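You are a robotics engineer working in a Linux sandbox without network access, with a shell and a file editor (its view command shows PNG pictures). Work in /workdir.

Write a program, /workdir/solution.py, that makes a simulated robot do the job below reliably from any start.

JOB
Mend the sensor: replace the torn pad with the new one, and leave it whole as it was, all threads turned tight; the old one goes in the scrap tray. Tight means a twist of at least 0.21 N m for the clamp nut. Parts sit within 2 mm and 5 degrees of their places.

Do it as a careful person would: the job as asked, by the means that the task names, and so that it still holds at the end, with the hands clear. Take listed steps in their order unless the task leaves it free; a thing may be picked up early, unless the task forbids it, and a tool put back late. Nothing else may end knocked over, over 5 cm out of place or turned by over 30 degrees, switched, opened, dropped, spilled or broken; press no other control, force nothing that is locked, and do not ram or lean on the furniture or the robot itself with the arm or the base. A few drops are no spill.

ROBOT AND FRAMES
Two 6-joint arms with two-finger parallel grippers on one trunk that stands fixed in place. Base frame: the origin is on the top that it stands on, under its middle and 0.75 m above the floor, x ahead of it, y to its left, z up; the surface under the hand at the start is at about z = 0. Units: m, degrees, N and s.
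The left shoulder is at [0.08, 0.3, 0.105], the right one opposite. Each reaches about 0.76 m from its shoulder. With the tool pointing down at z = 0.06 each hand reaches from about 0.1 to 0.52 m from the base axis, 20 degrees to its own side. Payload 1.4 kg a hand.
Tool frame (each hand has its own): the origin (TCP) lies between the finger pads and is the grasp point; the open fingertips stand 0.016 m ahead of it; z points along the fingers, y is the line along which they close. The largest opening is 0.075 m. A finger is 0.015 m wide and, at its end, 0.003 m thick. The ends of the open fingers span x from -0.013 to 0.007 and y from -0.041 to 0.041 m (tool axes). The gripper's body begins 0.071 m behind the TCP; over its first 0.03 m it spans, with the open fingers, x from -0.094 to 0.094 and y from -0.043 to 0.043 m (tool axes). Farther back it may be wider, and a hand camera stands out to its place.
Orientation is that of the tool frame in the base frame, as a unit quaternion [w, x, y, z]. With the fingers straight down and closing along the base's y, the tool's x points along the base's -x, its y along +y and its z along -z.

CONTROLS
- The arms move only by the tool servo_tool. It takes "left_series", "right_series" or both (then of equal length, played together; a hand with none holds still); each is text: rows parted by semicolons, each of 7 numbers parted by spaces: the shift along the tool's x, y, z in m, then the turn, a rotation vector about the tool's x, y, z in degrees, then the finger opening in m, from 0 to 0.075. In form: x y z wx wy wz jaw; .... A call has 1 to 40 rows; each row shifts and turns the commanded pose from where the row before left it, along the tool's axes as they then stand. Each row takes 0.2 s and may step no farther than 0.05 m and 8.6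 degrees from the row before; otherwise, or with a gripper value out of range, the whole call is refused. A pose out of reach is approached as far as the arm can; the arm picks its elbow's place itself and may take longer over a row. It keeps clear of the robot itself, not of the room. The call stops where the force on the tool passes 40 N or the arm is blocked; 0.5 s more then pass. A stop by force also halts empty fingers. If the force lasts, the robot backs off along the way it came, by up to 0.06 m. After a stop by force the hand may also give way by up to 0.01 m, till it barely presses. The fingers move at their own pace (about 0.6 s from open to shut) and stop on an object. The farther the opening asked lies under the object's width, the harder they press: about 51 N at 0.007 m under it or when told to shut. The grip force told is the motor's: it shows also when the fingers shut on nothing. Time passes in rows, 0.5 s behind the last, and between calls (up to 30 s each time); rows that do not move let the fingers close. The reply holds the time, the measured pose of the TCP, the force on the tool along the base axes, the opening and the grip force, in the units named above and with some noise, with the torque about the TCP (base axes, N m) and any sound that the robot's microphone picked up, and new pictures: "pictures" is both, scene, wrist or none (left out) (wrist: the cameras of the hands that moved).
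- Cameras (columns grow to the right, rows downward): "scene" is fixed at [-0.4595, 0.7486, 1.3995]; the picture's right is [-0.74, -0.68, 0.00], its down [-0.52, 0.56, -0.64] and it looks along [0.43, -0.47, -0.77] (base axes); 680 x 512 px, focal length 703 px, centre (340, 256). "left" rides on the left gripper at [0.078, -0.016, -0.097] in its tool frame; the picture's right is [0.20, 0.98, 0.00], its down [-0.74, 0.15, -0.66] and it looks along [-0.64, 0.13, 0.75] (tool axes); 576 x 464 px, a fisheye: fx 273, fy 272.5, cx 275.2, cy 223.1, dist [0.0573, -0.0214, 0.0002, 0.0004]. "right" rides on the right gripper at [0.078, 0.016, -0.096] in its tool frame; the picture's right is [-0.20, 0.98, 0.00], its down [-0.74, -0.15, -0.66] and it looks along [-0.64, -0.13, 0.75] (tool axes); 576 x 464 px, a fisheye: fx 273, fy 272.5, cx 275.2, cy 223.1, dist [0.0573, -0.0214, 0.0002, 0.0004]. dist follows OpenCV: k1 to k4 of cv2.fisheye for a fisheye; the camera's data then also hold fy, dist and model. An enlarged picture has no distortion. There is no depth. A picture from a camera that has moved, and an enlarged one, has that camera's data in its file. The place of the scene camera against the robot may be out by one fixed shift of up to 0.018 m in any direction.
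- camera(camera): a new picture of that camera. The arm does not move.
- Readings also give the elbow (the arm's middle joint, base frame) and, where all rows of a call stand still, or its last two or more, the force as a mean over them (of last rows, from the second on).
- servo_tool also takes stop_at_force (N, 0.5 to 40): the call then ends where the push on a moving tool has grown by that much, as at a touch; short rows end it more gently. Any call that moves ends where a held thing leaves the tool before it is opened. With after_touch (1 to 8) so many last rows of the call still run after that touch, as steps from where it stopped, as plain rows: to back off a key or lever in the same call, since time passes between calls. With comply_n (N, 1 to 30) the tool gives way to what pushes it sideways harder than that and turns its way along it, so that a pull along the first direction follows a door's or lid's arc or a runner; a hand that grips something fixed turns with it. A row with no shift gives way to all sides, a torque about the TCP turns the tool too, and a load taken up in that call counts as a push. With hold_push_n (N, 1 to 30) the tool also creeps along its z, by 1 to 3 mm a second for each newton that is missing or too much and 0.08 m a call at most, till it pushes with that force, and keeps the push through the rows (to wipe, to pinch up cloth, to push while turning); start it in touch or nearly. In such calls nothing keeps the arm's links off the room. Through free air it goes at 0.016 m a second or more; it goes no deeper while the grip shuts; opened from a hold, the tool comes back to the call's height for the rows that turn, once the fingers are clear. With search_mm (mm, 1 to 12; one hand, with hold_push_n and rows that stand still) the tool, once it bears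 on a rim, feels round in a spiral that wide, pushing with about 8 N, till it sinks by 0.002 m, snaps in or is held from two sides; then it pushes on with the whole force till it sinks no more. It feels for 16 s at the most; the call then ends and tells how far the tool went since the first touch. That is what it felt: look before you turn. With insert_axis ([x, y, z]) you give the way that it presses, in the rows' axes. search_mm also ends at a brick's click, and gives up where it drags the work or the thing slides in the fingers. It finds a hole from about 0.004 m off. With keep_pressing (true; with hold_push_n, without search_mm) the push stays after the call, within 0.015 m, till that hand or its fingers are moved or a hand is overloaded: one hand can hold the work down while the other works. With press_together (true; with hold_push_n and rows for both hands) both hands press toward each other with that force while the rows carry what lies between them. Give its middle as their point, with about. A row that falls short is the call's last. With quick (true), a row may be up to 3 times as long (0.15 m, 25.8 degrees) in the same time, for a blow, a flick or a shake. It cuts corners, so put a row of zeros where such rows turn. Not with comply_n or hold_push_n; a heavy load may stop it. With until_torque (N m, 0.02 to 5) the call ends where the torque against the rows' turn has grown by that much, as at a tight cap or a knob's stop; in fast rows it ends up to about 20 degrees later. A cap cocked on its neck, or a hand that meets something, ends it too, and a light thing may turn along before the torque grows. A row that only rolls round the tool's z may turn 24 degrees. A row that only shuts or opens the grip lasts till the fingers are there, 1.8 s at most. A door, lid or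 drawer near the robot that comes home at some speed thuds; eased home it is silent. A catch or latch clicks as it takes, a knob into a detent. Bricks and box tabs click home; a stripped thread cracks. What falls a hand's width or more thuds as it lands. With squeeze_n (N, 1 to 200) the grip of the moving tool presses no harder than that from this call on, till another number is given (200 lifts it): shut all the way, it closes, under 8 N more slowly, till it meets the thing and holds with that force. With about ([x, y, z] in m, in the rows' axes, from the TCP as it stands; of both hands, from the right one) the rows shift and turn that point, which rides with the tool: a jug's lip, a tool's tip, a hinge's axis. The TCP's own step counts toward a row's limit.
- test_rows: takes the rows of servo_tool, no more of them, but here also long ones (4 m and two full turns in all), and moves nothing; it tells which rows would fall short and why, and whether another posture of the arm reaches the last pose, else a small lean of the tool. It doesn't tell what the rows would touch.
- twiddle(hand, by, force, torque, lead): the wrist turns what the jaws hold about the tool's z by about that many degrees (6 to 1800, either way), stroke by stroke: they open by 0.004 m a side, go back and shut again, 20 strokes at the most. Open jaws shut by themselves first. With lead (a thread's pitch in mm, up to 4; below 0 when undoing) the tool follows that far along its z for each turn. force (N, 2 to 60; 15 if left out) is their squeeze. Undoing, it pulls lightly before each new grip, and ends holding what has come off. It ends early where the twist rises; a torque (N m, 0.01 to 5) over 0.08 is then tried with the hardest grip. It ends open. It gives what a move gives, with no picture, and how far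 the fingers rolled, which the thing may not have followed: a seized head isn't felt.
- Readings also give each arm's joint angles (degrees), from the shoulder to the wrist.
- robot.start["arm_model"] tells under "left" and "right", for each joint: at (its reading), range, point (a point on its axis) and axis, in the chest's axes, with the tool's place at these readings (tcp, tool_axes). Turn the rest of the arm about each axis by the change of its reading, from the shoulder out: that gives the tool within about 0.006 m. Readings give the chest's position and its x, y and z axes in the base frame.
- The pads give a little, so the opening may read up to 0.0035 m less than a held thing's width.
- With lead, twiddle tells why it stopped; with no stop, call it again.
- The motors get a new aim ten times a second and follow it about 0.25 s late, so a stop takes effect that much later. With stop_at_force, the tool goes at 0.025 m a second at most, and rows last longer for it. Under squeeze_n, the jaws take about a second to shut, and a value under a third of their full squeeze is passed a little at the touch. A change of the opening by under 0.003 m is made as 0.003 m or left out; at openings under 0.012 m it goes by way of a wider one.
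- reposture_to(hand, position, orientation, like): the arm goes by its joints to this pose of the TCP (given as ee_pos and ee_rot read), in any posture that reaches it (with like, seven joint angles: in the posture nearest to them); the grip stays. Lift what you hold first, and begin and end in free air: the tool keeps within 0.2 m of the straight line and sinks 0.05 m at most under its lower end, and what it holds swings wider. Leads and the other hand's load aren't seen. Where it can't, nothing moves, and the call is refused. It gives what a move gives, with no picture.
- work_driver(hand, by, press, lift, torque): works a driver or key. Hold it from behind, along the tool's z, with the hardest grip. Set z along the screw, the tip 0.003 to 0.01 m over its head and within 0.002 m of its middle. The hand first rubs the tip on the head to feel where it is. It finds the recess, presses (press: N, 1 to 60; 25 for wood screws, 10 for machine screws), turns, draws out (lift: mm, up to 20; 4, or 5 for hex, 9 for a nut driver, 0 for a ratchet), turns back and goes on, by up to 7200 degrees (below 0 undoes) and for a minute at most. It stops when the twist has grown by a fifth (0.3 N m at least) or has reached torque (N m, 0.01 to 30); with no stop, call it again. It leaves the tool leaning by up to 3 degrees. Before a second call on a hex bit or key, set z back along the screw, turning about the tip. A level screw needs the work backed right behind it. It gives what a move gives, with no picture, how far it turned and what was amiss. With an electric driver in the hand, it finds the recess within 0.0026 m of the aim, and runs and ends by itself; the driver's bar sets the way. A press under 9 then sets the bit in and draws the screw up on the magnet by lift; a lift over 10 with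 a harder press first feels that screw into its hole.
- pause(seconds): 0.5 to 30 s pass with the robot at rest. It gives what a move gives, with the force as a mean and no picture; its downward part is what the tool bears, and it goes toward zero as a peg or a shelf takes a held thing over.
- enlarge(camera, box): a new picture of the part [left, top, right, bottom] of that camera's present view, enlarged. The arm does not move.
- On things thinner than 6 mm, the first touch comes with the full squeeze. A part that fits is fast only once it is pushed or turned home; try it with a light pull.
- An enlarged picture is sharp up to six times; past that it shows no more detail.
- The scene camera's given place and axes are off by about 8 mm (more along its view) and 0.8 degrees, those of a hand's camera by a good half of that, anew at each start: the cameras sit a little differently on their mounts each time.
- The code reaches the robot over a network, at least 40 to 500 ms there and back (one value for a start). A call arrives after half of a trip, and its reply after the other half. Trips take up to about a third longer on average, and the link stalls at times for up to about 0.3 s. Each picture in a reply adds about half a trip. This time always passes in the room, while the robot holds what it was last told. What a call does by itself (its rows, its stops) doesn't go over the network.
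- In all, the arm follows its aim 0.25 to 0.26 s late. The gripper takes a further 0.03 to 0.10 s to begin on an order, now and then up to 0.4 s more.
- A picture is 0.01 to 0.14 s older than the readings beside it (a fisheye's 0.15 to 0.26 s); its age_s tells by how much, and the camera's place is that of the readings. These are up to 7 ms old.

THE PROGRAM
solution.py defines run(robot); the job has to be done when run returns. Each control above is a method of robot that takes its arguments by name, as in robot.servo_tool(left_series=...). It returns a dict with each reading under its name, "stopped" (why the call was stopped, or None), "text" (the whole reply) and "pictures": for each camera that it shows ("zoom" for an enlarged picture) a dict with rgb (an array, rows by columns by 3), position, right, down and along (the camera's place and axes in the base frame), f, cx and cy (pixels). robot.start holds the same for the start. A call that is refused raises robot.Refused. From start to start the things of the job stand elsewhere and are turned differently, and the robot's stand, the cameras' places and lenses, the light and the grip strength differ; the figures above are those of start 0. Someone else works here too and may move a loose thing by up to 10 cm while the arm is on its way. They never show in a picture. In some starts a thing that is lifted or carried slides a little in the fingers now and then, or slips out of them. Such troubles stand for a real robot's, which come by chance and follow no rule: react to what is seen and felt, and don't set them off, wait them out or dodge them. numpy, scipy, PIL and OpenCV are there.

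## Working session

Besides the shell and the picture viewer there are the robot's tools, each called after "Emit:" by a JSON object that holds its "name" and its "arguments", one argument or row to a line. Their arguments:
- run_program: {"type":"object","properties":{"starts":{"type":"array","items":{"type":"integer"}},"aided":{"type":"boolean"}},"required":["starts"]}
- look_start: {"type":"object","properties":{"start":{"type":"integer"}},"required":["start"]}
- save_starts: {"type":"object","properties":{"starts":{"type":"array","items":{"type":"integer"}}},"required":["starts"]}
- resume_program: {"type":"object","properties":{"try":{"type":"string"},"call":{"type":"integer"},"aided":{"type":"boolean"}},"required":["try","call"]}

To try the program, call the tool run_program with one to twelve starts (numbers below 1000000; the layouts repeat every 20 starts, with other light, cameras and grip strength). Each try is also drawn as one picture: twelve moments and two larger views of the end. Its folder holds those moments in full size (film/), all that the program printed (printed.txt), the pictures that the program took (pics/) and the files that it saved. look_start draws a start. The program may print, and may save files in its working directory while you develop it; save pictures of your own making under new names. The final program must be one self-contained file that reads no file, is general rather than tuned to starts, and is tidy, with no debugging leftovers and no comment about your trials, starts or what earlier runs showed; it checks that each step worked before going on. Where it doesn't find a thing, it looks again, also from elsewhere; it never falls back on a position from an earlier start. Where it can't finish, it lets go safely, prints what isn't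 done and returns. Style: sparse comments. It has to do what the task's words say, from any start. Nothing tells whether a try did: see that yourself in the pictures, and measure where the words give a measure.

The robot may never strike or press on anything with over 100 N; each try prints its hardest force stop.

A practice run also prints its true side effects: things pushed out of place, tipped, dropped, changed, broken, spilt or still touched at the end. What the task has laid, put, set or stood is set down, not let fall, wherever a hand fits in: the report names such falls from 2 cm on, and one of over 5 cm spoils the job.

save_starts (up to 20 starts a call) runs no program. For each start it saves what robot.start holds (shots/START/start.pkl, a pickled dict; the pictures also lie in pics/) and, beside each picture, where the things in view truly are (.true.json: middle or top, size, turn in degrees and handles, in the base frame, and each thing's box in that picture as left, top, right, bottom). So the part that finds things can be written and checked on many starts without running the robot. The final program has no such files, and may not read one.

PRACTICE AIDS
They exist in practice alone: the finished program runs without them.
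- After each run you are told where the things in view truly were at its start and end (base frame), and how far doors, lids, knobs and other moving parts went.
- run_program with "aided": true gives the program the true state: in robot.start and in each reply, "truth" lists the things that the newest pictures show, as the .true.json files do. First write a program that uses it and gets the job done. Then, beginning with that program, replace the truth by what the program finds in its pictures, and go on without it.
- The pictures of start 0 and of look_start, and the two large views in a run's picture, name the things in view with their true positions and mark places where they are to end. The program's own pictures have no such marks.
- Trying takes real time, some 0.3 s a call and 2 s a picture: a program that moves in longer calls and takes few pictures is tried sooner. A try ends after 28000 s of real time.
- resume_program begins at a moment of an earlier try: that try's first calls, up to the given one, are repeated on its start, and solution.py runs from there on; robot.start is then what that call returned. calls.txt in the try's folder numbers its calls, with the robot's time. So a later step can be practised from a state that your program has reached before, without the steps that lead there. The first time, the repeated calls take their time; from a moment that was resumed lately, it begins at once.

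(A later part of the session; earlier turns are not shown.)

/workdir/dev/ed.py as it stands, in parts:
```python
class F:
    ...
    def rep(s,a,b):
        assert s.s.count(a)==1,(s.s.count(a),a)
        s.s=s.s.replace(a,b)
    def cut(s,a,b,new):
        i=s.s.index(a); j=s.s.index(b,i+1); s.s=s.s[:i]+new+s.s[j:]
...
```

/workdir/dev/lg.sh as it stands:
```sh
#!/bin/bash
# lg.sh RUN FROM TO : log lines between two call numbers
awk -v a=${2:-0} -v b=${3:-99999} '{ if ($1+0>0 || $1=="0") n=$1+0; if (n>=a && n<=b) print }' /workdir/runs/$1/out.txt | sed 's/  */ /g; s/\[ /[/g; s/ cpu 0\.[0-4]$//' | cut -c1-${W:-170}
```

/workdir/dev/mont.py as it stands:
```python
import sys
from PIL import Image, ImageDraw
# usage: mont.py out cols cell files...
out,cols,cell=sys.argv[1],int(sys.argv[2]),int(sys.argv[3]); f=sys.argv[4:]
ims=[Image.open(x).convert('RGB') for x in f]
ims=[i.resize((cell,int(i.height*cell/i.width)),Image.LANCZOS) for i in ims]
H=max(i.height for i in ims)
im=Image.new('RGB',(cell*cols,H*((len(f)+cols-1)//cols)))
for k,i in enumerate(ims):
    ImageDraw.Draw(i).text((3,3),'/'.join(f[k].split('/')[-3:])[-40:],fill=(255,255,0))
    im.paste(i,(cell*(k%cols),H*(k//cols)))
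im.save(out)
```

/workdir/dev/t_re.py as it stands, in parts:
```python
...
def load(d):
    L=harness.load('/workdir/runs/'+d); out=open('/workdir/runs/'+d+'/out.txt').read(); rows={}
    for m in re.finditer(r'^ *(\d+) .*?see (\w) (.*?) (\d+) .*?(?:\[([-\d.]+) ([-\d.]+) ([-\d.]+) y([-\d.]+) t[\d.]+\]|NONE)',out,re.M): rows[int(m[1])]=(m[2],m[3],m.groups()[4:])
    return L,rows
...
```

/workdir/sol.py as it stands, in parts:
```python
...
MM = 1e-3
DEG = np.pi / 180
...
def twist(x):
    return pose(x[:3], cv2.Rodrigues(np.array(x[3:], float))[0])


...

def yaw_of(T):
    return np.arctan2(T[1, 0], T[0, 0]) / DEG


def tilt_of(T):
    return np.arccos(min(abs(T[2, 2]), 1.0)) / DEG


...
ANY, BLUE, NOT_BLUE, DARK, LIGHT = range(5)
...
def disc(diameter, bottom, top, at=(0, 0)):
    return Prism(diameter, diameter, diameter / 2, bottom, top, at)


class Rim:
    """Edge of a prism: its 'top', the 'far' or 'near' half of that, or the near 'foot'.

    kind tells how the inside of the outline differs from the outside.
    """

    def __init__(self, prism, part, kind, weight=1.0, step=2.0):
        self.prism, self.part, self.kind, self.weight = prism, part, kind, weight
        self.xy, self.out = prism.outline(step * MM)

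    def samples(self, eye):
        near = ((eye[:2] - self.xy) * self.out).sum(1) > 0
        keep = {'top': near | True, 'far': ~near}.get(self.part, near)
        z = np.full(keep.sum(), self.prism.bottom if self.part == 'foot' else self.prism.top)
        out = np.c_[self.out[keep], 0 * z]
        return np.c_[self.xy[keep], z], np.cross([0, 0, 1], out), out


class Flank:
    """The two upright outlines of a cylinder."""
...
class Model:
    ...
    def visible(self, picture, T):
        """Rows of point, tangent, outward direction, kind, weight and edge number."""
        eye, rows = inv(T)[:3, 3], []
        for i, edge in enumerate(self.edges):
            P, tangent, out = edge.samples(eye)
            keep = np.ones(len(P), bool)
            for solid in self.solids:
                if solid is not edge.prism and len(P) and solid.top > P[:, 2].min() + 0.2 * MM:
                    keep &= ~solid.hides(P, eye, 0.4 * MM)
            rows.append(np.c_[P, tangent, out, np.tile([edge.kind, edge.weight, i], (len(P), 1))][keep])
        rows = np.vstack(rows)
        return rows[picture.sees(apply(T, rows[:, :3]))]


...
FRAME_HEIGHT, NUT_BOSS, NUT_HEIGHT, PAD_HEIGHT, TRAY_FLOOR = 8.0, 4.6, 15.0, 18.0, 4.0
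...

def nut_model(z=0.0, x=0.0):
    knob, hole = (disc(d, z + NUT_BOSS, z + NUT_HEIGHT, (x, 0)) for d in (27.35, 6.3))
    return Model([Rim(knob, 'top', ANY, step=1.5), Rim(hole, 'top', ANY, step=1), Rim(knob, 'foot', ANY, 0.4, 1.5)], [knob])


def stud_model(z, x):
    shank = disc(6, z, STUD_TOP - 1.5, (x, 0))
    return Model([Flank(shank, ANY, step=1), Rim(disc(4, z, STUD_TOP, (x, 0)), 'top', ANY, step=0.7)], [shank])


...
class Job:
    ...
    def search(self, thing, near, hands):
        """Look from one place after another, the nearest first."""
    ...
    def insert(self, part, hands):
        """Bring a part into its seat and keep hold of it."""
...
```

View /workdir/dev/z.png

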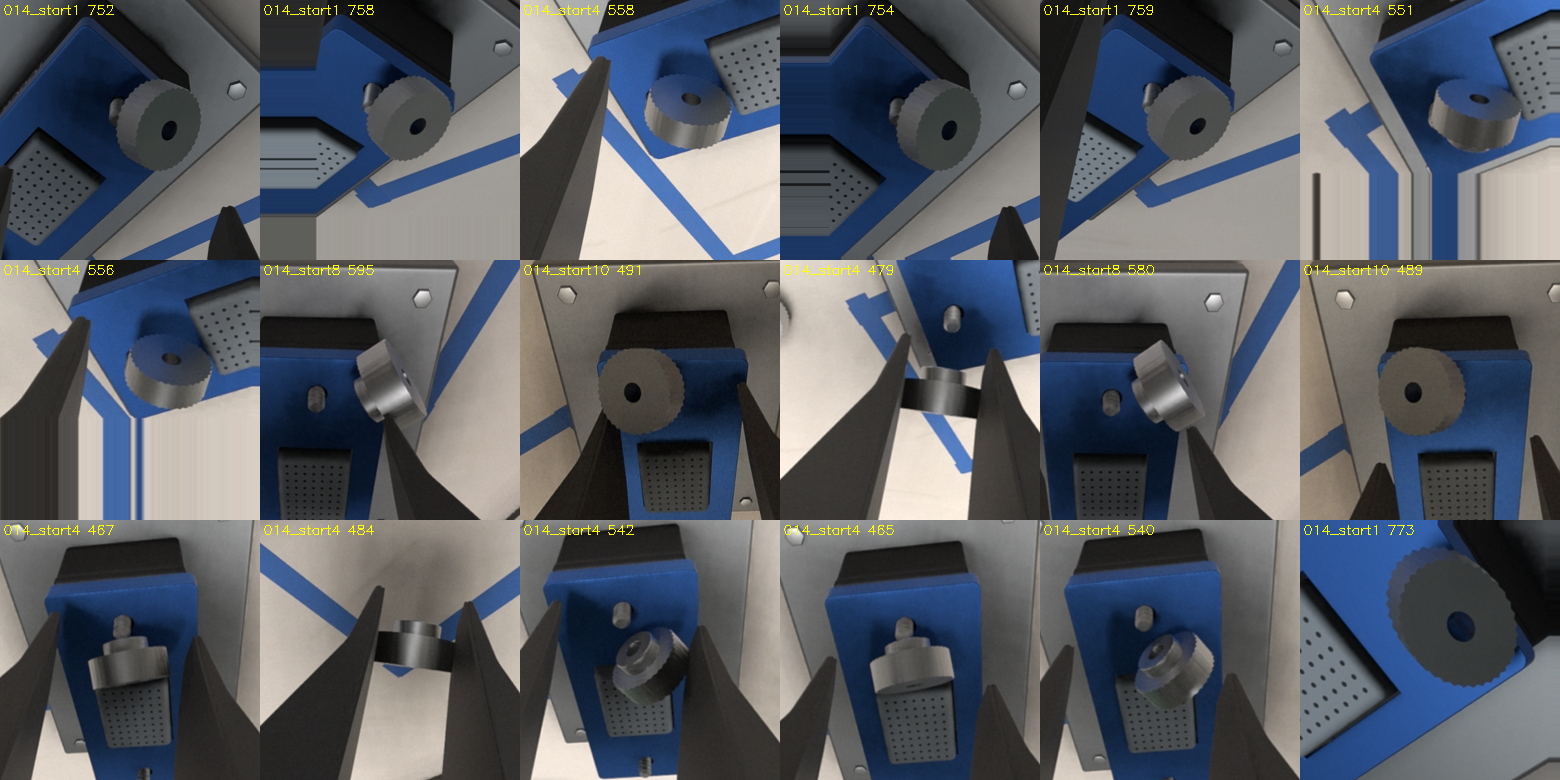

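```bash
cd /workdir; W=150 dev/lg.sh 018_start15 216 256 | grep -v "sensor 6"; echo; W=150 dev/lg.sh 018_start15 596 622| grep -v "sensor 6"; echo;  W=150 dev/lg.sh 018_start17 408 424 | grep -v "sensor 6"; cd runs; python ../dev/mont.py ../dev/m0.png 4 400 018_start15/s0225.jpg 018_start15/s0226.jpg 018_start15/s0233.jpg 018_start15/s0253.jpg 018_start15/s0601.jpg 018_start15/s0619.jpg 018_start17/s0414.jpg 018_start17/s0415.jpg
```

```text
 217 422.0 feel 1 0.007 -> False at [215.5 56.4 90.2 y51.8 t0.1] lag [0.7 -0.1 2.1 -0. 0.1 0.8] w 27.0 F [-0.1 -0.4 -3.1] M [0. -0.05 -0.04]
 217 422.0 comes_off left clamp nut+ -> True 
 217 422.0 park left (left)
 217 422.0 set_down left (0.354,0.1305,0)
Looking again: the clamp nut slipped out of the fingers
 219 427.0 find clamp nut+ [0.27 0.08]
 223 430.4 see l clamp nut+ 12 q 0.34 n 32 NONE
 224 430.4 see l clamp nut+ 12 q 0.30 n 26 NONE
 225 430.4 see l clamp nut+ 12 q 1.00 n 98 innov [4. -3.6 -4. 0.5 0.6 -0. ] [324.8 -83.1 -4.0 y0.0 t0.8]
 226 430.4 see l clamp nut+ 12 q 0.94 n 92 innov [-2.7 4.2 13.4 -0.2 -0.5 0. ] [258.3 73.0 13.3 y0.0 t0.5]
 226 430.4 remove clamp nut+
 226 430.4 plan clamp nut+ (left,right) -> (left,30,0) 
 226 430.4 find_room left (left) clamp nut+
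 228 434.6 plan clamp nut+ (left,right) -> (left,30,0) 
 228 434.6 take clamp nut+ left 30 0
 231 440.6 see l clamp nut+ 8 q 0.63 n 53 innov [-0.3 -3.3 -0.4 -0.5 1.1 0. ] [257.8 69.5 12.9 y-0.0 t1.0]
 233 442.8 see l clamp nut+ 8 q 0.57 n 47 NONE
 234 442.8 see l clamp nut+ 20 q 0.59 n 48 NONE
Looking again: the clamp nut is not where it was
 234 442.8 find clamp nut+ [0.26 0.07]
 238 449.5 see l clamp nut+ 12 q 0.33 n 31 NONE
 239 449.5 see l clamp nut+ 12 q 0.24 n 25 NONE
 240 449.5 see l clamp nut+ 12 q 0.47 n 42 NONE
 241 449.5 see l clamp nut+ 12 q 0.25 n 27 NONE
 245 461.4 see r clamp nut+ 12 q 0.98 n 96 innov [-0.1 -1.2 -0.2 0.7 -0. -0. ] [324.3 -85.8 -0.2 y-0.0 t0.7]
 246 461.4 see r clamp nut+ 12 q 0.39 n 37 NONE
 247 461.4 see r clamp nut+ 12 q 0.45 n 39 NONE
 248 461.4 see r clamp nut+ 12 q 0.29 n 29 NONE
 252 472.8 see l clamp nut+ 12 q 0.39 n 36 NONE
 253 472.8 see l clamp nut+ 12 q 0.74 n 65 innov [-3.8 2.8 -3.2 -0.9 -0.3 0. ] [287.9 424.0 -3.2 y0.0 t1.0]
 253 472.8 remove clamp frame
 253 472.8 plan clamp frame (left,right) -> (left,180,0) 
 253 472.8 find_room left (left) clamp frame

 596 980.9 see r clamp nut- 8 q 0.92 n 90 innov [0.2 0.3 0. -0.5 -0.2 -0. ] [255.9 -26.4 55.5 y115.7 t0.6]
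 596 980.9 inspect right clamp nut- -> True 
 596 980.9 fasten clamp nut+
 596 980.9 hand_for clamp nut+ -> left 
 596 980.9 start_thread clamp nut+ left
 596 980.9 insert clamp nut+ (left)
 596 980.9 plan clamp nut+ (left) (..) -> (left,0,0) 
 596 980.9 take clamp nut+ left 0 0
 601 992.9 see l clamp nut+ 8 q 0.08 n 7 NONE
 602 992.9 see l clamp nut+ 20 q 0.10 n 9 NONE
Looking again: the clamp nut is not where it was
 602 992.9 find clamp nut+ [0.29 0.42]
 606 997.7 see l clamp nut+ 12 q 0.17 n 18 NONE
 607 997.7 see l clamp nut+ 12 q 0.54 n 49 NONE
 608 997.7 see l clamp nut+ 12 q 0.29 n 25 NONE
 611 1001.4 see l clamp nut+ 12 q 0.38 n 40 NONE
 612 1001.4 see l clamp nut+ 12 q 0.41 n 38 NONE
 613 1001.4 see l clamp nut+ 12 q 0.28 n 28 NONE
 616 1005.2 see l clamp nut+ 12 q 0.39 n 33 NONE
 619 1008.5 see l clamp nut+ 12 q 0.91 n 87 innov [-22.3 12. 15.7 -11.3 2.6 -0.2] [508.8 187.0 66.0 y-0.4 t11.6]
 619 1008.5 fasten clamp nut+
 619 1008.5 hand_for clamp nut+ -> left 
 619 1008.5 start_thread clamp nut+ left
 619 1008.5 insert clamp nut+ (left)
 619 1008.5 plan clamp nut+ (left) (..) -> 
 619 1008.5 plan clamp nut+ (left,right) -> 
Gave up: the clamp nut is out of reach. Not done: tighten the clamp nut, check the work.
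 619 1008.5 leave
 622 1014.0 END
real 1398 s

 409 714.4 see l clamp frame 8 q 0.94 n 233 innov [-0. -0.2 0.1 -0.3 -0.2 -0.1] [258.4 20.9 47.6 y132.6 t0.3]
 409 714.4 inspect left clamp frame -> True 
 409 714.4 fasten clamp nut-
 409 714.4 hand_for clamp nut- -> right 
 409 714.4 start_thread clamp nut- right
 409 714.4 insert clamp nut- (right)
 409 714.4 plan clamp nut- (right) (..) -> (right,330,0) 
 409 714.4 take clamp nut- right 330 0
 414 729.2 see r clamp nut- 8 q 0.00 n 1 NONE
 415 729.2 see r clamp nut- 20 q 0.01 n 1 NONE
Looking again: the clamp nut is not where it was
 415 729.2 find clamp nut- [0.33 -0.12]
 419 734.3 see r clamp nut- 12 q 0.98 n 91 innov [0.6 -0.7 0.7 0.1 -0. -0. ] [245.8 -107.8 0.7 y-0.0 t0.1]
 419 734.3 fasten clamp nut-
 419 734.3 hand_for clamp nut- -> right 
 419 734.3 start_thread clamp nut- right
 419 734.3 insert clamp nut- (right)
 419 734.3 plan clamp nut- (right) (..) -> (right,330,0) 
 419 734.3 take clamp nut- right 330 0
 422 742.6 see r clamp nut- 8 q 0.94 n 90 innov [-1. 4.5 -1.5 -0.6 -0.1 0. ] [244.9 -103.5 -0.7 y-0.0 t0.5]
 424 744.9 see r clamp nut- 8 q 0.95 n 92 innov [0.4 -0.1 -0.6 0.1 -0.2 -0. ] [245.4 -103.6 -1.3 y-0.0 t0.5]
```

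View /workdir/dev/m0.png

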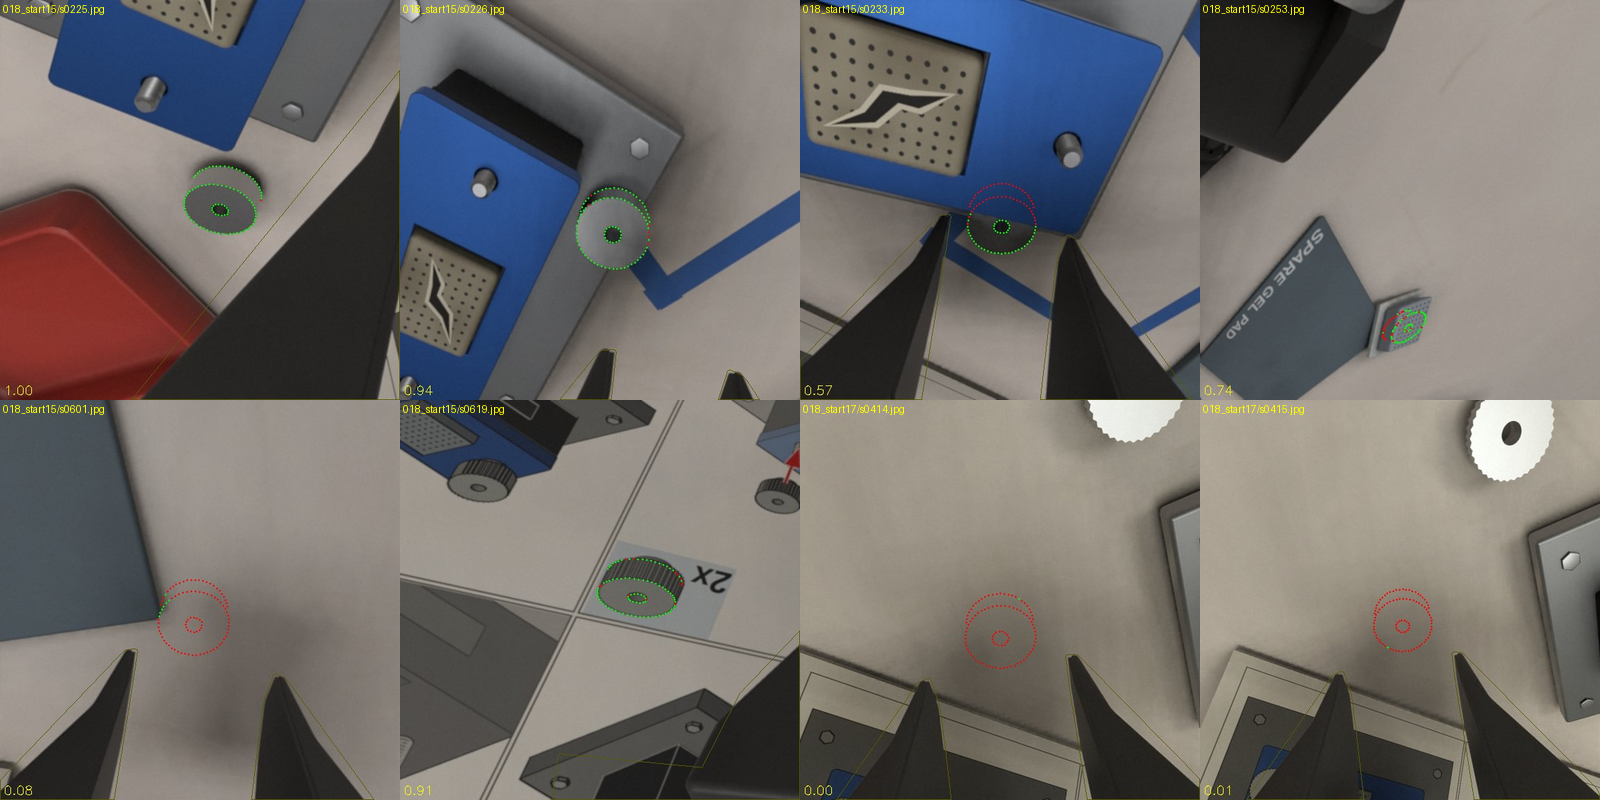

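```bash
cd /workdir; W=175 dev/lg.sh 018_start19 436 480 | sed 's/clamp //; s/ M \[.*//'
```

```text
 436 861.9 see r nut- 4 q 0.89 n 67 innov [-0.3 0. 0.4 -0.1 0.2 0. ] [218.8 -30.3 71.9 y-33.5 t0.7]
 437 861.9 see r sensor 6 q 0.89 n 403 innov [0.3 0.2 -0.2 0.5 0.2 -0.2] [242.0 10.7 -0.2 y57.1 t0.5]
 438 865.9 close_in [217.9 -28.3 88.0 y147.4 t0.6] -> at [217.4 -27.6 89.1 y-32.8 t0.7] lag [-0.3 0.9 -1.1 0.5 0.4 1. ] w 27.0 F [-0.5 1.9 1.6]
 439 865.9 see r nut- 4 q 0.89 n 66 innov [-0.2 0. 0.2 -0.1 0.2 0. ] [217.1 -27.5 69.4 y-32.9 t0.3]
 440 865.9 see r sensor 6 q 0.86 n 389 innov [0.1 0.1 -0.3 -0. -0. 0.1] [242.6 10.5 -0.3 y57.4 t0.0]
 441 869.9 close_in [218.0 -28.4 87.8 y147.4 t0.8] -> at [218.3 -28.4 87.2 y-32.3 t0.8] lag [-0.6 0.8 -0.5 0.6 0.4 0.8] w 27.0 F [0.6 1.2 1.2]
 442 869.9 see r nut- 4 q 0.89 n 66 innov [-0. 0. 0. -0. 0.1 0. ] [218.0 -28.4 67.4 y-32.5 t0.1]
 443 869.9 see r sensor 6 q 0.88 n 397 innov [-0.2 0. 0. 0.2 -0. 0.1] [242.3 10.2 0.0 y57.4 t0.2]
 447 876.7 feel -1 0.011 0.0015 -> True at [218.4 -27.6 82.6 y-32.4 t0.7] lag [-0.7 0.3 -2. 0.3 0.1 0.8] w 27.0 F [2.5 2.1 6.2]
 448 876.7 see r nut- 4 q 0.93 n 70 innov [-0.1 0. 0.2 -0. 0.1 0. ] [217.9 -27.4 63.1 y-32.5 t0.4]
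 449 876.7 see r sensor 6 q 0.88 n 396 innov [-0.2 0.9 -0.4 -0.1 -0. 0.1] [241.8 10.6 -0.4 y57.4 t0.1]
 450 882.6 wiggle [217.4 -27.7 80.5 y148.2 t0.8] 0.0015 -> at [217.4 -26.5 83.1 y-32.5 t0.8] lag [0. -1.1 -2. -0.1 -0. 0.7] w 27.0 F [-1.7 -4.7 5.4]
 451 883.9 feel -1 0.011 0.0015 -> True at [217.2 -26.5 82.9 y-32.5 t0.8] lag [0.2 -1.1 -3.3 -0.1 -0. 0.7] w 27.0 F [1.1 -1.4 10.2]
 452 883.9 see r nut- 4 q 0.90 n 68 innov [-0.1 0. 0.1 -0. 0.1 0. ] [216.7 -26.1 63.4 y-32.6 t0.8]
 453 883.9 see r sensor 6 q 0.88 n 395 innov [0. 1.4 -0.2 0. -0. 0.2] [241.4 11.1 -0.2 y57.5 t0.1]
 454 889.8 wiggle [217.5 -27.7 80.4 y148.2 t0.9] 0.0022 -> at [217.8 -26.7 82.9 y-32.9 t1.1] lag [-0.3 -1. -3. -0.2 0.2 1.1] w 27.0 F [-0.3 -1.9 7.4]
 455 891.0 feel -1 0.011 0.0015 -> True at [217.7 -26.6 82.7 y-32.8 t1.0] lag [-0.2 -1.1 -4.4 -0.1 0. 1. ] w 27.0 F [-0.7 -1.8 9.6]
 456 891.0 see r nut- 4 q 0.93 n 69 innov [-0.6 0.2 1. -0.2 -1. 0. ] [217.0 -25.9 64.3 y-32.9 t0.4]
 457 891.0 see r sensor 6 q 0.87 n 389 innov [0. -0.7 -0.1 -0. 0.2 -0.1] [243.1 9.8 -0.1 y57.2 t0.2]
 458 896.7 wiggle [217.9 -28.3 79.3 y148.2 t1.1] 0.003 -> at [216.9 -26.2 82.2 y-32.7 t1.7] lag [1. -2.1 -3.9 -0.4 -0.6 1. ] w 27.2 F [-2.4 -2.6 6.1]
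 459 898.0 feel -1 0.011 0.0015 -> True at [216.6 -26.1 81.9 y-32.5 t1.8] lag [1.4 -2.2 -5.1 -0.6 -0.6 0.7] w 27.2 F [0.2 -0.3 10.6]
 460 898.0 see r nut- 4 q 0.61 n 48 NONE
 461 898.0 see r nut- 12 q 0.92 n 66 innov [-0.4 0.1 0.6 -0.8 -4.5 0. ] [216.1 -25.5 64.2 y-32.6 t3.1]
 462 898.0 see r sensor 6 q 0.86 n 382 innov [-0.4 -1.1 0. -0.4 -0.2 0.1] [243.7 9.4 0.0 y57.4 t0.4]
Looking again: the nut does not go in
 462 898.0 fasten nut-
 462 898.0 hand_for nut- -> right 
 462 898.0 start_thread nut- right
 462 898.0 insert nut- (right)
 464 902.8 see r nut- 4 q 0.87 n 65 innov [0.4 -0.2 -0.6 0. -0.6 0. ] [220.0 -28.1 77.8 y-33.5 t1.3]
 465 902.8 see r sensor 6 q 0.90 n 405 innov [0.1 -0.7 1.3 0. 0.1 -0.4] [243.2 9.9 1.3 y56.9 t0.1]
 467 906.0 see r nut- 4 q 0.90 n 66 innov [0.1 -0. -0.2 0. -0.4 -0. ] [218.3 -30.0 71.8 y-33.3 t1.3]
 468 906.0 see r sensor 6 q 0.89 n 401 innov [0.2 0.3 -0.3 -0. -0.1 0.1] [242.5 10.8 -0.3 y57.4 t0.1]
 469 910.1 close_in [218.8 -29.2 86.4 y147.5 t5.6] -> at [219.2 -29.4 87.2 y-32.9 t5.6] lag [-0.7 1.4 -1.3 0.8 0.5 1. ] w 27.2 F [0.8 0.2 2. ]
 470 910.1 see r nut- 4 q 0.92 n 68 innov [0. 0. -0. -0.1 -0.1 -0. ] [218.3 -28.6 68.7 y-33.1 t0.1]
 471 910.1 see r sensor 6 q 0.91 n 404 innov [-0.2 0.6 -0.2 0. 0.1 0. ] [241.9 10.5 -0.1 y57.3 t0.1]
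 472 914.3 close_in [218.7 -29.2 86.4 y147.5 t5.7] -> at [219.0 -29.4 85.5 y-32.4 t5.8] lag [-1. 1.7 -0.3 0.9 0.2 0.9] w 27.2 F [0.3 0.5 1.4]
 473 914.3 see r nut- 4 q 0.95 n 70 innov [-0. 0. 0.1 0.1 -0.1 -0. ] [218.0 -28.6 67.2 y-32.6 t0.1]
 474 914.3 see r sensor 6 q 0.90 n 399 innov [0. -0.6 0.3 -0.1 0.1 -0.1] [243.2 9.9 0.3 y57.2 t0.1]
```

```bash
cd /workdir; cat > dev/t_in2.py <<'E'
"""per insertion: part minus seat in the sensor's frame (camera direction, across, up) before and after each descent"""
import sys,re,numpy as np
P=r'\[([-\d.]+) ([-\d.]+) ([-\d.]+) y([-\d.]+) t([\d.]+)\]'
for d in sys.argv[2:]:
    out=[];cur=None;part=None;tag=None
    for l in open('/workdir/runs/%s/out.txt'%d):
        m=re.match(r' *(\d+) +[\d.]+ +insert (?:clamp |new )(\w+)(.)',l)
        if m: cur=(m[2],m[3]); tag=None; nci=0; s='\n  %s %s%s:'%(m[1],m[2],m[3]); out.append(s) if m[2] in sys.argv[1] else 0
        if not cur or cur[0] not in sys.argv[1]: continue
        m=re.search(r'(close_in|feel -1|wiggle).* at '+P,l)
        if m:
            tag=m[1][0]; hd=np.radians(float(m[5]))
            if tag=='w': out.append(' W')
        if re.search(r' (release|stroke|park|take) ',l): tag=None
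        m=re.search(r'see \w (?:clamp |new )\w+.? (?:4|12) .*'+P,l)
        if m: part=[float(x) for x in m.groups()]
        m=re.search(r'see \w sensor .*'+P,l)
        if m and tag and part:
            S=[float(x) for x in m.groups()]; a=np.radians(S[3]); x={'+':46,'-':-46}.get(cur[1],0)
            e=np.array(part[:3])-S[:3]-[x*np.cos(a),x*np.sin(a),{'nut':61.5,'pad':43,'frame':47.5}[cur[0]]]
            e=[e[0]*np.cos(hd)+e[1]*np.sin(hd),-e[0]*np.sin(hd)+e[1]*np.cos(hd),e[2]]
            out.append(' %s(%.1f %.1f%s)'%(tag,e[0],e[1],' z%.1f'%e[2] if tag=='f' else '')); tag=None
    print(d,''.join(out))
E
python dev/t_in2.py nut,pad,frame 018_start{0,2,3,5,7,9,13,14,15,16,17,19} | grep -v ':$'
```

```text
018_start0 
  341 pad : c(-0.2 -0.0) f(0.1 -0.0 z0.0)
  375 frame : c(-0.4 0.1) c(0.4 0.3) c(0.4 0.6) f(-0.0 0.6 z0.4)
  424 nut-: c(0.1 0.2) f(-0.5 0.5 z0.2)
  560 nut+: c(0.3 -1.6) c(0.5 0.2) c(0.7 -0.5) c(-0.9 -0.4) c(0.4 -0.5) f(-0.5 -0.2 z-0.2)
018_start2 
  320 pad : c(0.9 -0.3) c(0.5 0.2) c(-0.2 -0.6) c(-0.2 0.3) f(0.2 0.4 z0.4)
  421 frame : c(1.8 0.5) c(0.6 -0.1) c(0.1 -0.2) f(0.7 -0.5 z0.4)
  479 nut-: c(-0.8 1.6) c(-0.5 0.0) f(-0.5 -0.4 z-0.2)
  607 nut+: c(-2.1 -0.6) c(-0.3 1.1) c(0.0 -0.8) c(0.4 0.2) f(0.6 0.2 z0.4)
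018_start3 
  306 pad : c(0.1 1.2) c(0.6 0.1) c(0.1 0.1) f(-0.6 -0.2 z0.0)
  392 frame : c(0.4 -0.4) c(-0.8 0.6) c(1.3 -1.0) c(0.1 0.9) c(0.1 -0.1) f(-0.1 0.6 z0.2)
  451 nut-: c(0.5 -1.1) c(0.0 1.2) c(1.4 0.3) c(-0.3 -0.1) f(-1.0 0.4 z0.6)
018_start5 
  333 pad : c(-1.0 -1.1) c(0.3 0.7) c(-0.0 -1.1) c(-0.4 0.1) f(-0.2 0.8 z0.0)
  379 frame : c(-0.6 -0.9) c(-0.0 0.8) c(0.6 -0.6) c(-0.2 -0.6) f(1.2 -0.4 z17.3) W f(-0.1 -0.2 z0.8)
  435 nut-: c(-0.7 0.9) c(0.6 -0.0) f(0.8 -0.3 z-0.8)
  566 nut+: c(-0.0 -1.3) c(-0.4 0.3) f(-0.3 -0.3 z0.3)
018_start7 
  304 pad : c(-0.4 -0.5) c(-0.1 0.7) c(-0.5 -0.0) f(-0.0 0.5 z-0.2)
  351 frame : c(-0.1 0.2) f(-0.3 0.5 z0.4)
  394 nut-: c(-0.5 -0.3) c(-0.1 0.6) c(0.1 0.1) f(0.6 -0.4 z-0.4)
  525 nut+: c(-1.5 0.1) c(0.4 0.4) c(0.3 -0.3) f(-0.1 0.1 z0.2)
018_start9 
  324 pad : c(0.5 -0.2) c(-0.2 0.9) c(-0.4 -0.3) f(-0.3 0.2 z0.0)
  364 frame : c(0.5 0.3) c(-0.6 -0.1) c(0.6 -0.0) f(0.3 -0.4 z0.3)
  415 nut-: c(-1.8 -1.3) c(0.2 0.6) c(-0.6 0.9) c(0.3 -0.5) c(-0.2 -0.3) f(-0.9 0.2 z0.6)
  556 nut+: c(-0.7 -0.0) c(0.3 -0.4) c(0.1 -0.0) f(-0.3 -0.1 z0.0)
018_start13 
  466 pad : c(0.8 -3.1) c(1.0 1.3) c(-0.1 -0.0) f(-0.5 0.1 z0.3)
  511 frame : c(0.0 2.0) c(0.2 0.5) c(0.5 -0.7) c(-0.3 0.6) f(-0.4 -0.6 z12.8) W f(-0.6 0.4 z0.3)
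  567 nut-: c(2.5 0.7) c(-0.9 -0.4) c(-0.0 0.7) c(-0.3 0.9) c(0.5 -1.5) c(-0.2 1.1) f(-0.1 0.8 z3.1) W f(0.4 -1.3 z0.3)
  710 nut+: c(-2.9 -1.3) c(0.1 1.3) c(0.0 0.3) c(0.2 -0.6) c(0.1 -0.0) c(-0.1 -0.5) f(-0.4 0.4 z0.2)
018_start14 
  319 pad : c(-0.6 0.4) c(-0.5 0.4) f(0.1 0.6 z0.4)
  361 frame : c(-1.2 -0.2) c(-0.5 0.0) c(0.0 0.7) c(0.8 -0.7) c(-0.4 -0.4) f(-0.9 0.4 z13.4) W f(-0.2 0.8 z0.5)
  440 nut-: c(1.3 0.3) c(0.9 0.3) c(0.2 -0.1) f(0.6 -0.6 z-0.2)
  580 nut+: c(0.6 -0.1) c(-1.0 0.3) c(-0.4 -0.2) f(-0.8 1.2 z2.8) W f(0.3 -0.3 z0.0)
018_start15 
  366 pad : c(0.9 0.5) c(-0.7 -0.1) c(0.4 -0.3) f(0.3 0.2 z0.3)
  408 frame : c(-1.3 0.3) c(0.8 0.7) c(0.1 -0.9) c(0.1 0.4) f(-0.6 0.2 z0.0)
  463 nut-: c(2.2 0.9) c(0.7 0.9) c(-0.5 0.0) f(0.1 -0.8 z-1.2)
018_start16 
  303 pad : c(-2.0 0.7) c(0.3 0.3) f(0.2 0.5 z0.4)
  346 frame : c(0.9 0.7) c(0.3 -0.1) f(-0.2 -0.3 z0.3)
  392 nut-: c(0.4 0.3) c(-0.3 0.3) f(0.1 0.2 z0.1)
  518 nut+: c(-0.0 0.4) c(-0.6 -0.5) c(0.3 1.4) c(-0.3 -1.1) c(-0.2 0.0) f(0.3 0.1 z-0.3)
018_start17 
  311 pad : c(0.6 2.7) c(-0.7 -0.7) c(0.5 0.7) c(-0.7 -0.0) c(-0.3 -0.2) f(-0.1 -0.1 z0.4)
  361 frame : c(-0.5 1.2) c(0.1 0.3) f(0.3 0.2 z0.5)
  419 nut-: c(-1.2 0.6) c(-0.3 0.2) f(-0.2 -0.4 z0.0)
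  543 nut+: c(0.2 1.1) c(-0.5 0.9) c(-0.6 -0.0) f(-0.3 -0.2 z0.8)
018_start19 
  319 pad : c(-0.3 -0.2) c(-0.6 0.1) c(-0.5 0.2) f(-0.3 0.7 z-0.1)
  361 frame : c(-0.2 0.6) c(1.2 0.8) c(-1.4 -0.4) c(0.6 0.4) c(-0.6 -0.5) f(-0.9 0.5 z0.2)
  414 nut-: c(-1.0 0.2) c(0.3 0.4) f(0.3 1.1 z2.0) W f(-0.8 1.4 z2.1) W f(-2.6 1.9 z2.9) W f(-4.4 1.7 z2.7)
  462 nut-: c(1.3 0.4) c(-0.3 -0.0) f(-0.7 -0.7 z-0.5)
  580 nut+: c(-2.0 -1.0) c(0.2 -0.1) f(-0.3 1.1 z3.6) W f(-0.5 1.1 z3.9) W f(-1.5 1.2 z3.8) W f(-3.2 1.7 z4.0)
  624 nut+: c(-0.1 -0.0) f(-0.2 0.2 z-0.3)
```

```bash
cd /workdir; cp -r src src_v2
cat > /tmp/p2.py <<'E'
import sys; sys.path.insert(0,'/workdir/dev')
from ed import F
with F('10_geometry.py') as f:
    f.rep("def tilt_of(T):\n    return np.arccos(min(abs(T[2, 2]), 1.0)) / DEG","def tilt_of(T):\n    return np.arccos(np.clip(T[2, 2], -1.0, 1.0)) / DEG")
    f.rep("def yaw_of(T):","def pitched(angle):\n    return twist([0, 0, 0, 0, angle * DEG, 0])\n\n\ndef yaw_of(T):")
with F('20_vision.py') as f:
    f.rep("""'top', the 'far' or 'near' half of that, or the near 'foot'.""","""'top', the 'far' or 'near' half of that, or its 'foot'.""")
    f.rep("""        keep = {'top': near | True, 'far': ~near}.get(self.part, near)
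""","""        keep = {'top': near | (eye[2] > self.prism.top), 'foot': near | (eye[2] < self.prism.bottom),
                'far': ~near, 'near': near}[self.part]
""")
    f.rep("len(P) and solid.top > P[:, 2].min() + 0.2 * MM:","len(P) and solid.top > min(P[:, 2].min(), eye[2]) + 0.2 * MM:")
with F('30_models.py') as f:
    f.cut("def nut_model(","def stud_model",'''def nut_model(z=0.0, x=0.0):
    knob, boss = disc(27.35, z + NUT_BOSS, z + NUT_HEIGHT, (x, 0)), disc(14, z, z + NUT_BOSS, (x, 0))
    hole = disc(6.3, z, z + NUT_HEIGHT, (x, 0))
    return Model([Rim(knob, 'top', ANY, step=1.5), Rim(knob, 'foot', ANY, 0.5, 1.5), Flank(knob, ANY, 0.5),
                  Rim(hole, 'top', ANY, step=1), Rim(hole, 'foot', ANY, step=1),
                  Rim(boss, 'foot', ANY, 0.5, 1.5), Flank(boss, ANY, 0.5, 1)], [knob, boss])


''')
E
python /tmp/p2.py; grep -n "tilt_of" src/*.py dev/full.py; dev/build.sh
cat > dev/t_odd2.py <<'E'
"""hypothesis search on logged wide pictures"""
from t_re import *
import pickle
from sol import *
O=pickle.load(open('/workdir/dev/odd.pkl','rb'))
for d,n,c,x,data,T,b,uv,k in O:
    if c=='camera': print(d,n,x['centre'],x['tilt'],uv.round(),int(k))
E
python dev/t_odd2.py
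```

```text
src/10_geometry.py:74:def tilt_of(T):
src/50_things.py:89:        return max(np.hypot(*miss[:2]) / 3, abs(miss[2]) / 2.3, tilt_of(T) / 3, abs(wrap(yaw_of(T), 180)) / 5) < slack
src/50_things.py:161:            if self.is_torn(picture, T) == self.torn and tilt_of(place) < 40 and abs(place[2, 3] - guess[2, 3]) < 0.06:
dev/full.py:7:    if isinstance(a,np.ndarray) and a.shape==(4,4): return '[%.1f %.1f %.1f y%.1f t%.1f]'%(*a[:3,3]*1000,yaw_of(a),tilt_of(a))
014_start1 751 [0.259, 0.098, 0.066] 39 [274. 160.] 1203
014_start1 757 [0.259, 0.098, 0.066] 39 [243. 245.] 963
014_start1 764 [0.259, 0.098, 0.066] 39 [277. 269.] 952
014_start1 770 [0.259, 0.098, 0.066] 39 [147.  75.] 1190
014_start1 777 [0.259, 0.098, 0.066] 39 [428. 186.] 995
014_start1 784 [0.259, 0.098, 0.066] 39 [15. 98.] 876
014_start1 800 [0.259, 0.098, 0.066] 39 [545. 144.] 778
014_start4 548 [0.212, 0.13, 0.069] 90 [269. 157.] 1274
014_start4 554 [0.212, 0.13, 0.069] 90 [239. 205.] 1161
014_start4 560 [0.212, 0.13, 0.069] 90 [400.  38.] 1321
014_start4 578 [0.212, 0.13, 0.069] 90 [32. 56.] 1031
014_start4 589 [0.212, 0.13, 0.069] 90 [450. 292.] 634
014_start8 619 [0.45, 0.044, 0.014] 90 [341. 208.] 845
014_start8 625 [0.45, 0.044, 0.014] 90 [446. 225.] 702
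014_start8 632 [0.45, 0.044, 0.014] 90 [416. 232.] 715
014_start8 638 [0.45, 0.044, 0.014] 90 [306. 320.] 565
014_start8 651 [0.45, 0.044, 0.014] 90 [283. 296.] 609
014_start8 656 [0.45, 0.044, 0.014] 90 [567. 137.] 588
014_start8 662 [0.45, 0.044, 0.014] 90 [571. 169.] 529
014_start8 669 [0.45, 0.044, 0.014] 90 [ 20. 136.] 672
014_start8 675 [0.45, 0.044, 0.014] 90 [ 12. 178.] 584
018_start3 613 [0.151, 0.034, 0.008] 180 [250. 154.] 975
018_start3 619 [0.151, 0.034, 0.008] 180 [330. 119.] 1000
018_start3 626 [0.151, 0.034, 0.008] 180 [138. 155.] 878
018_start3 630 [0.151, 0.034, 0.008] 180 [438.  16.] 946
018_start3 644 [0.151, 0.034, 0.008] 180 [436. 176.] 758
```

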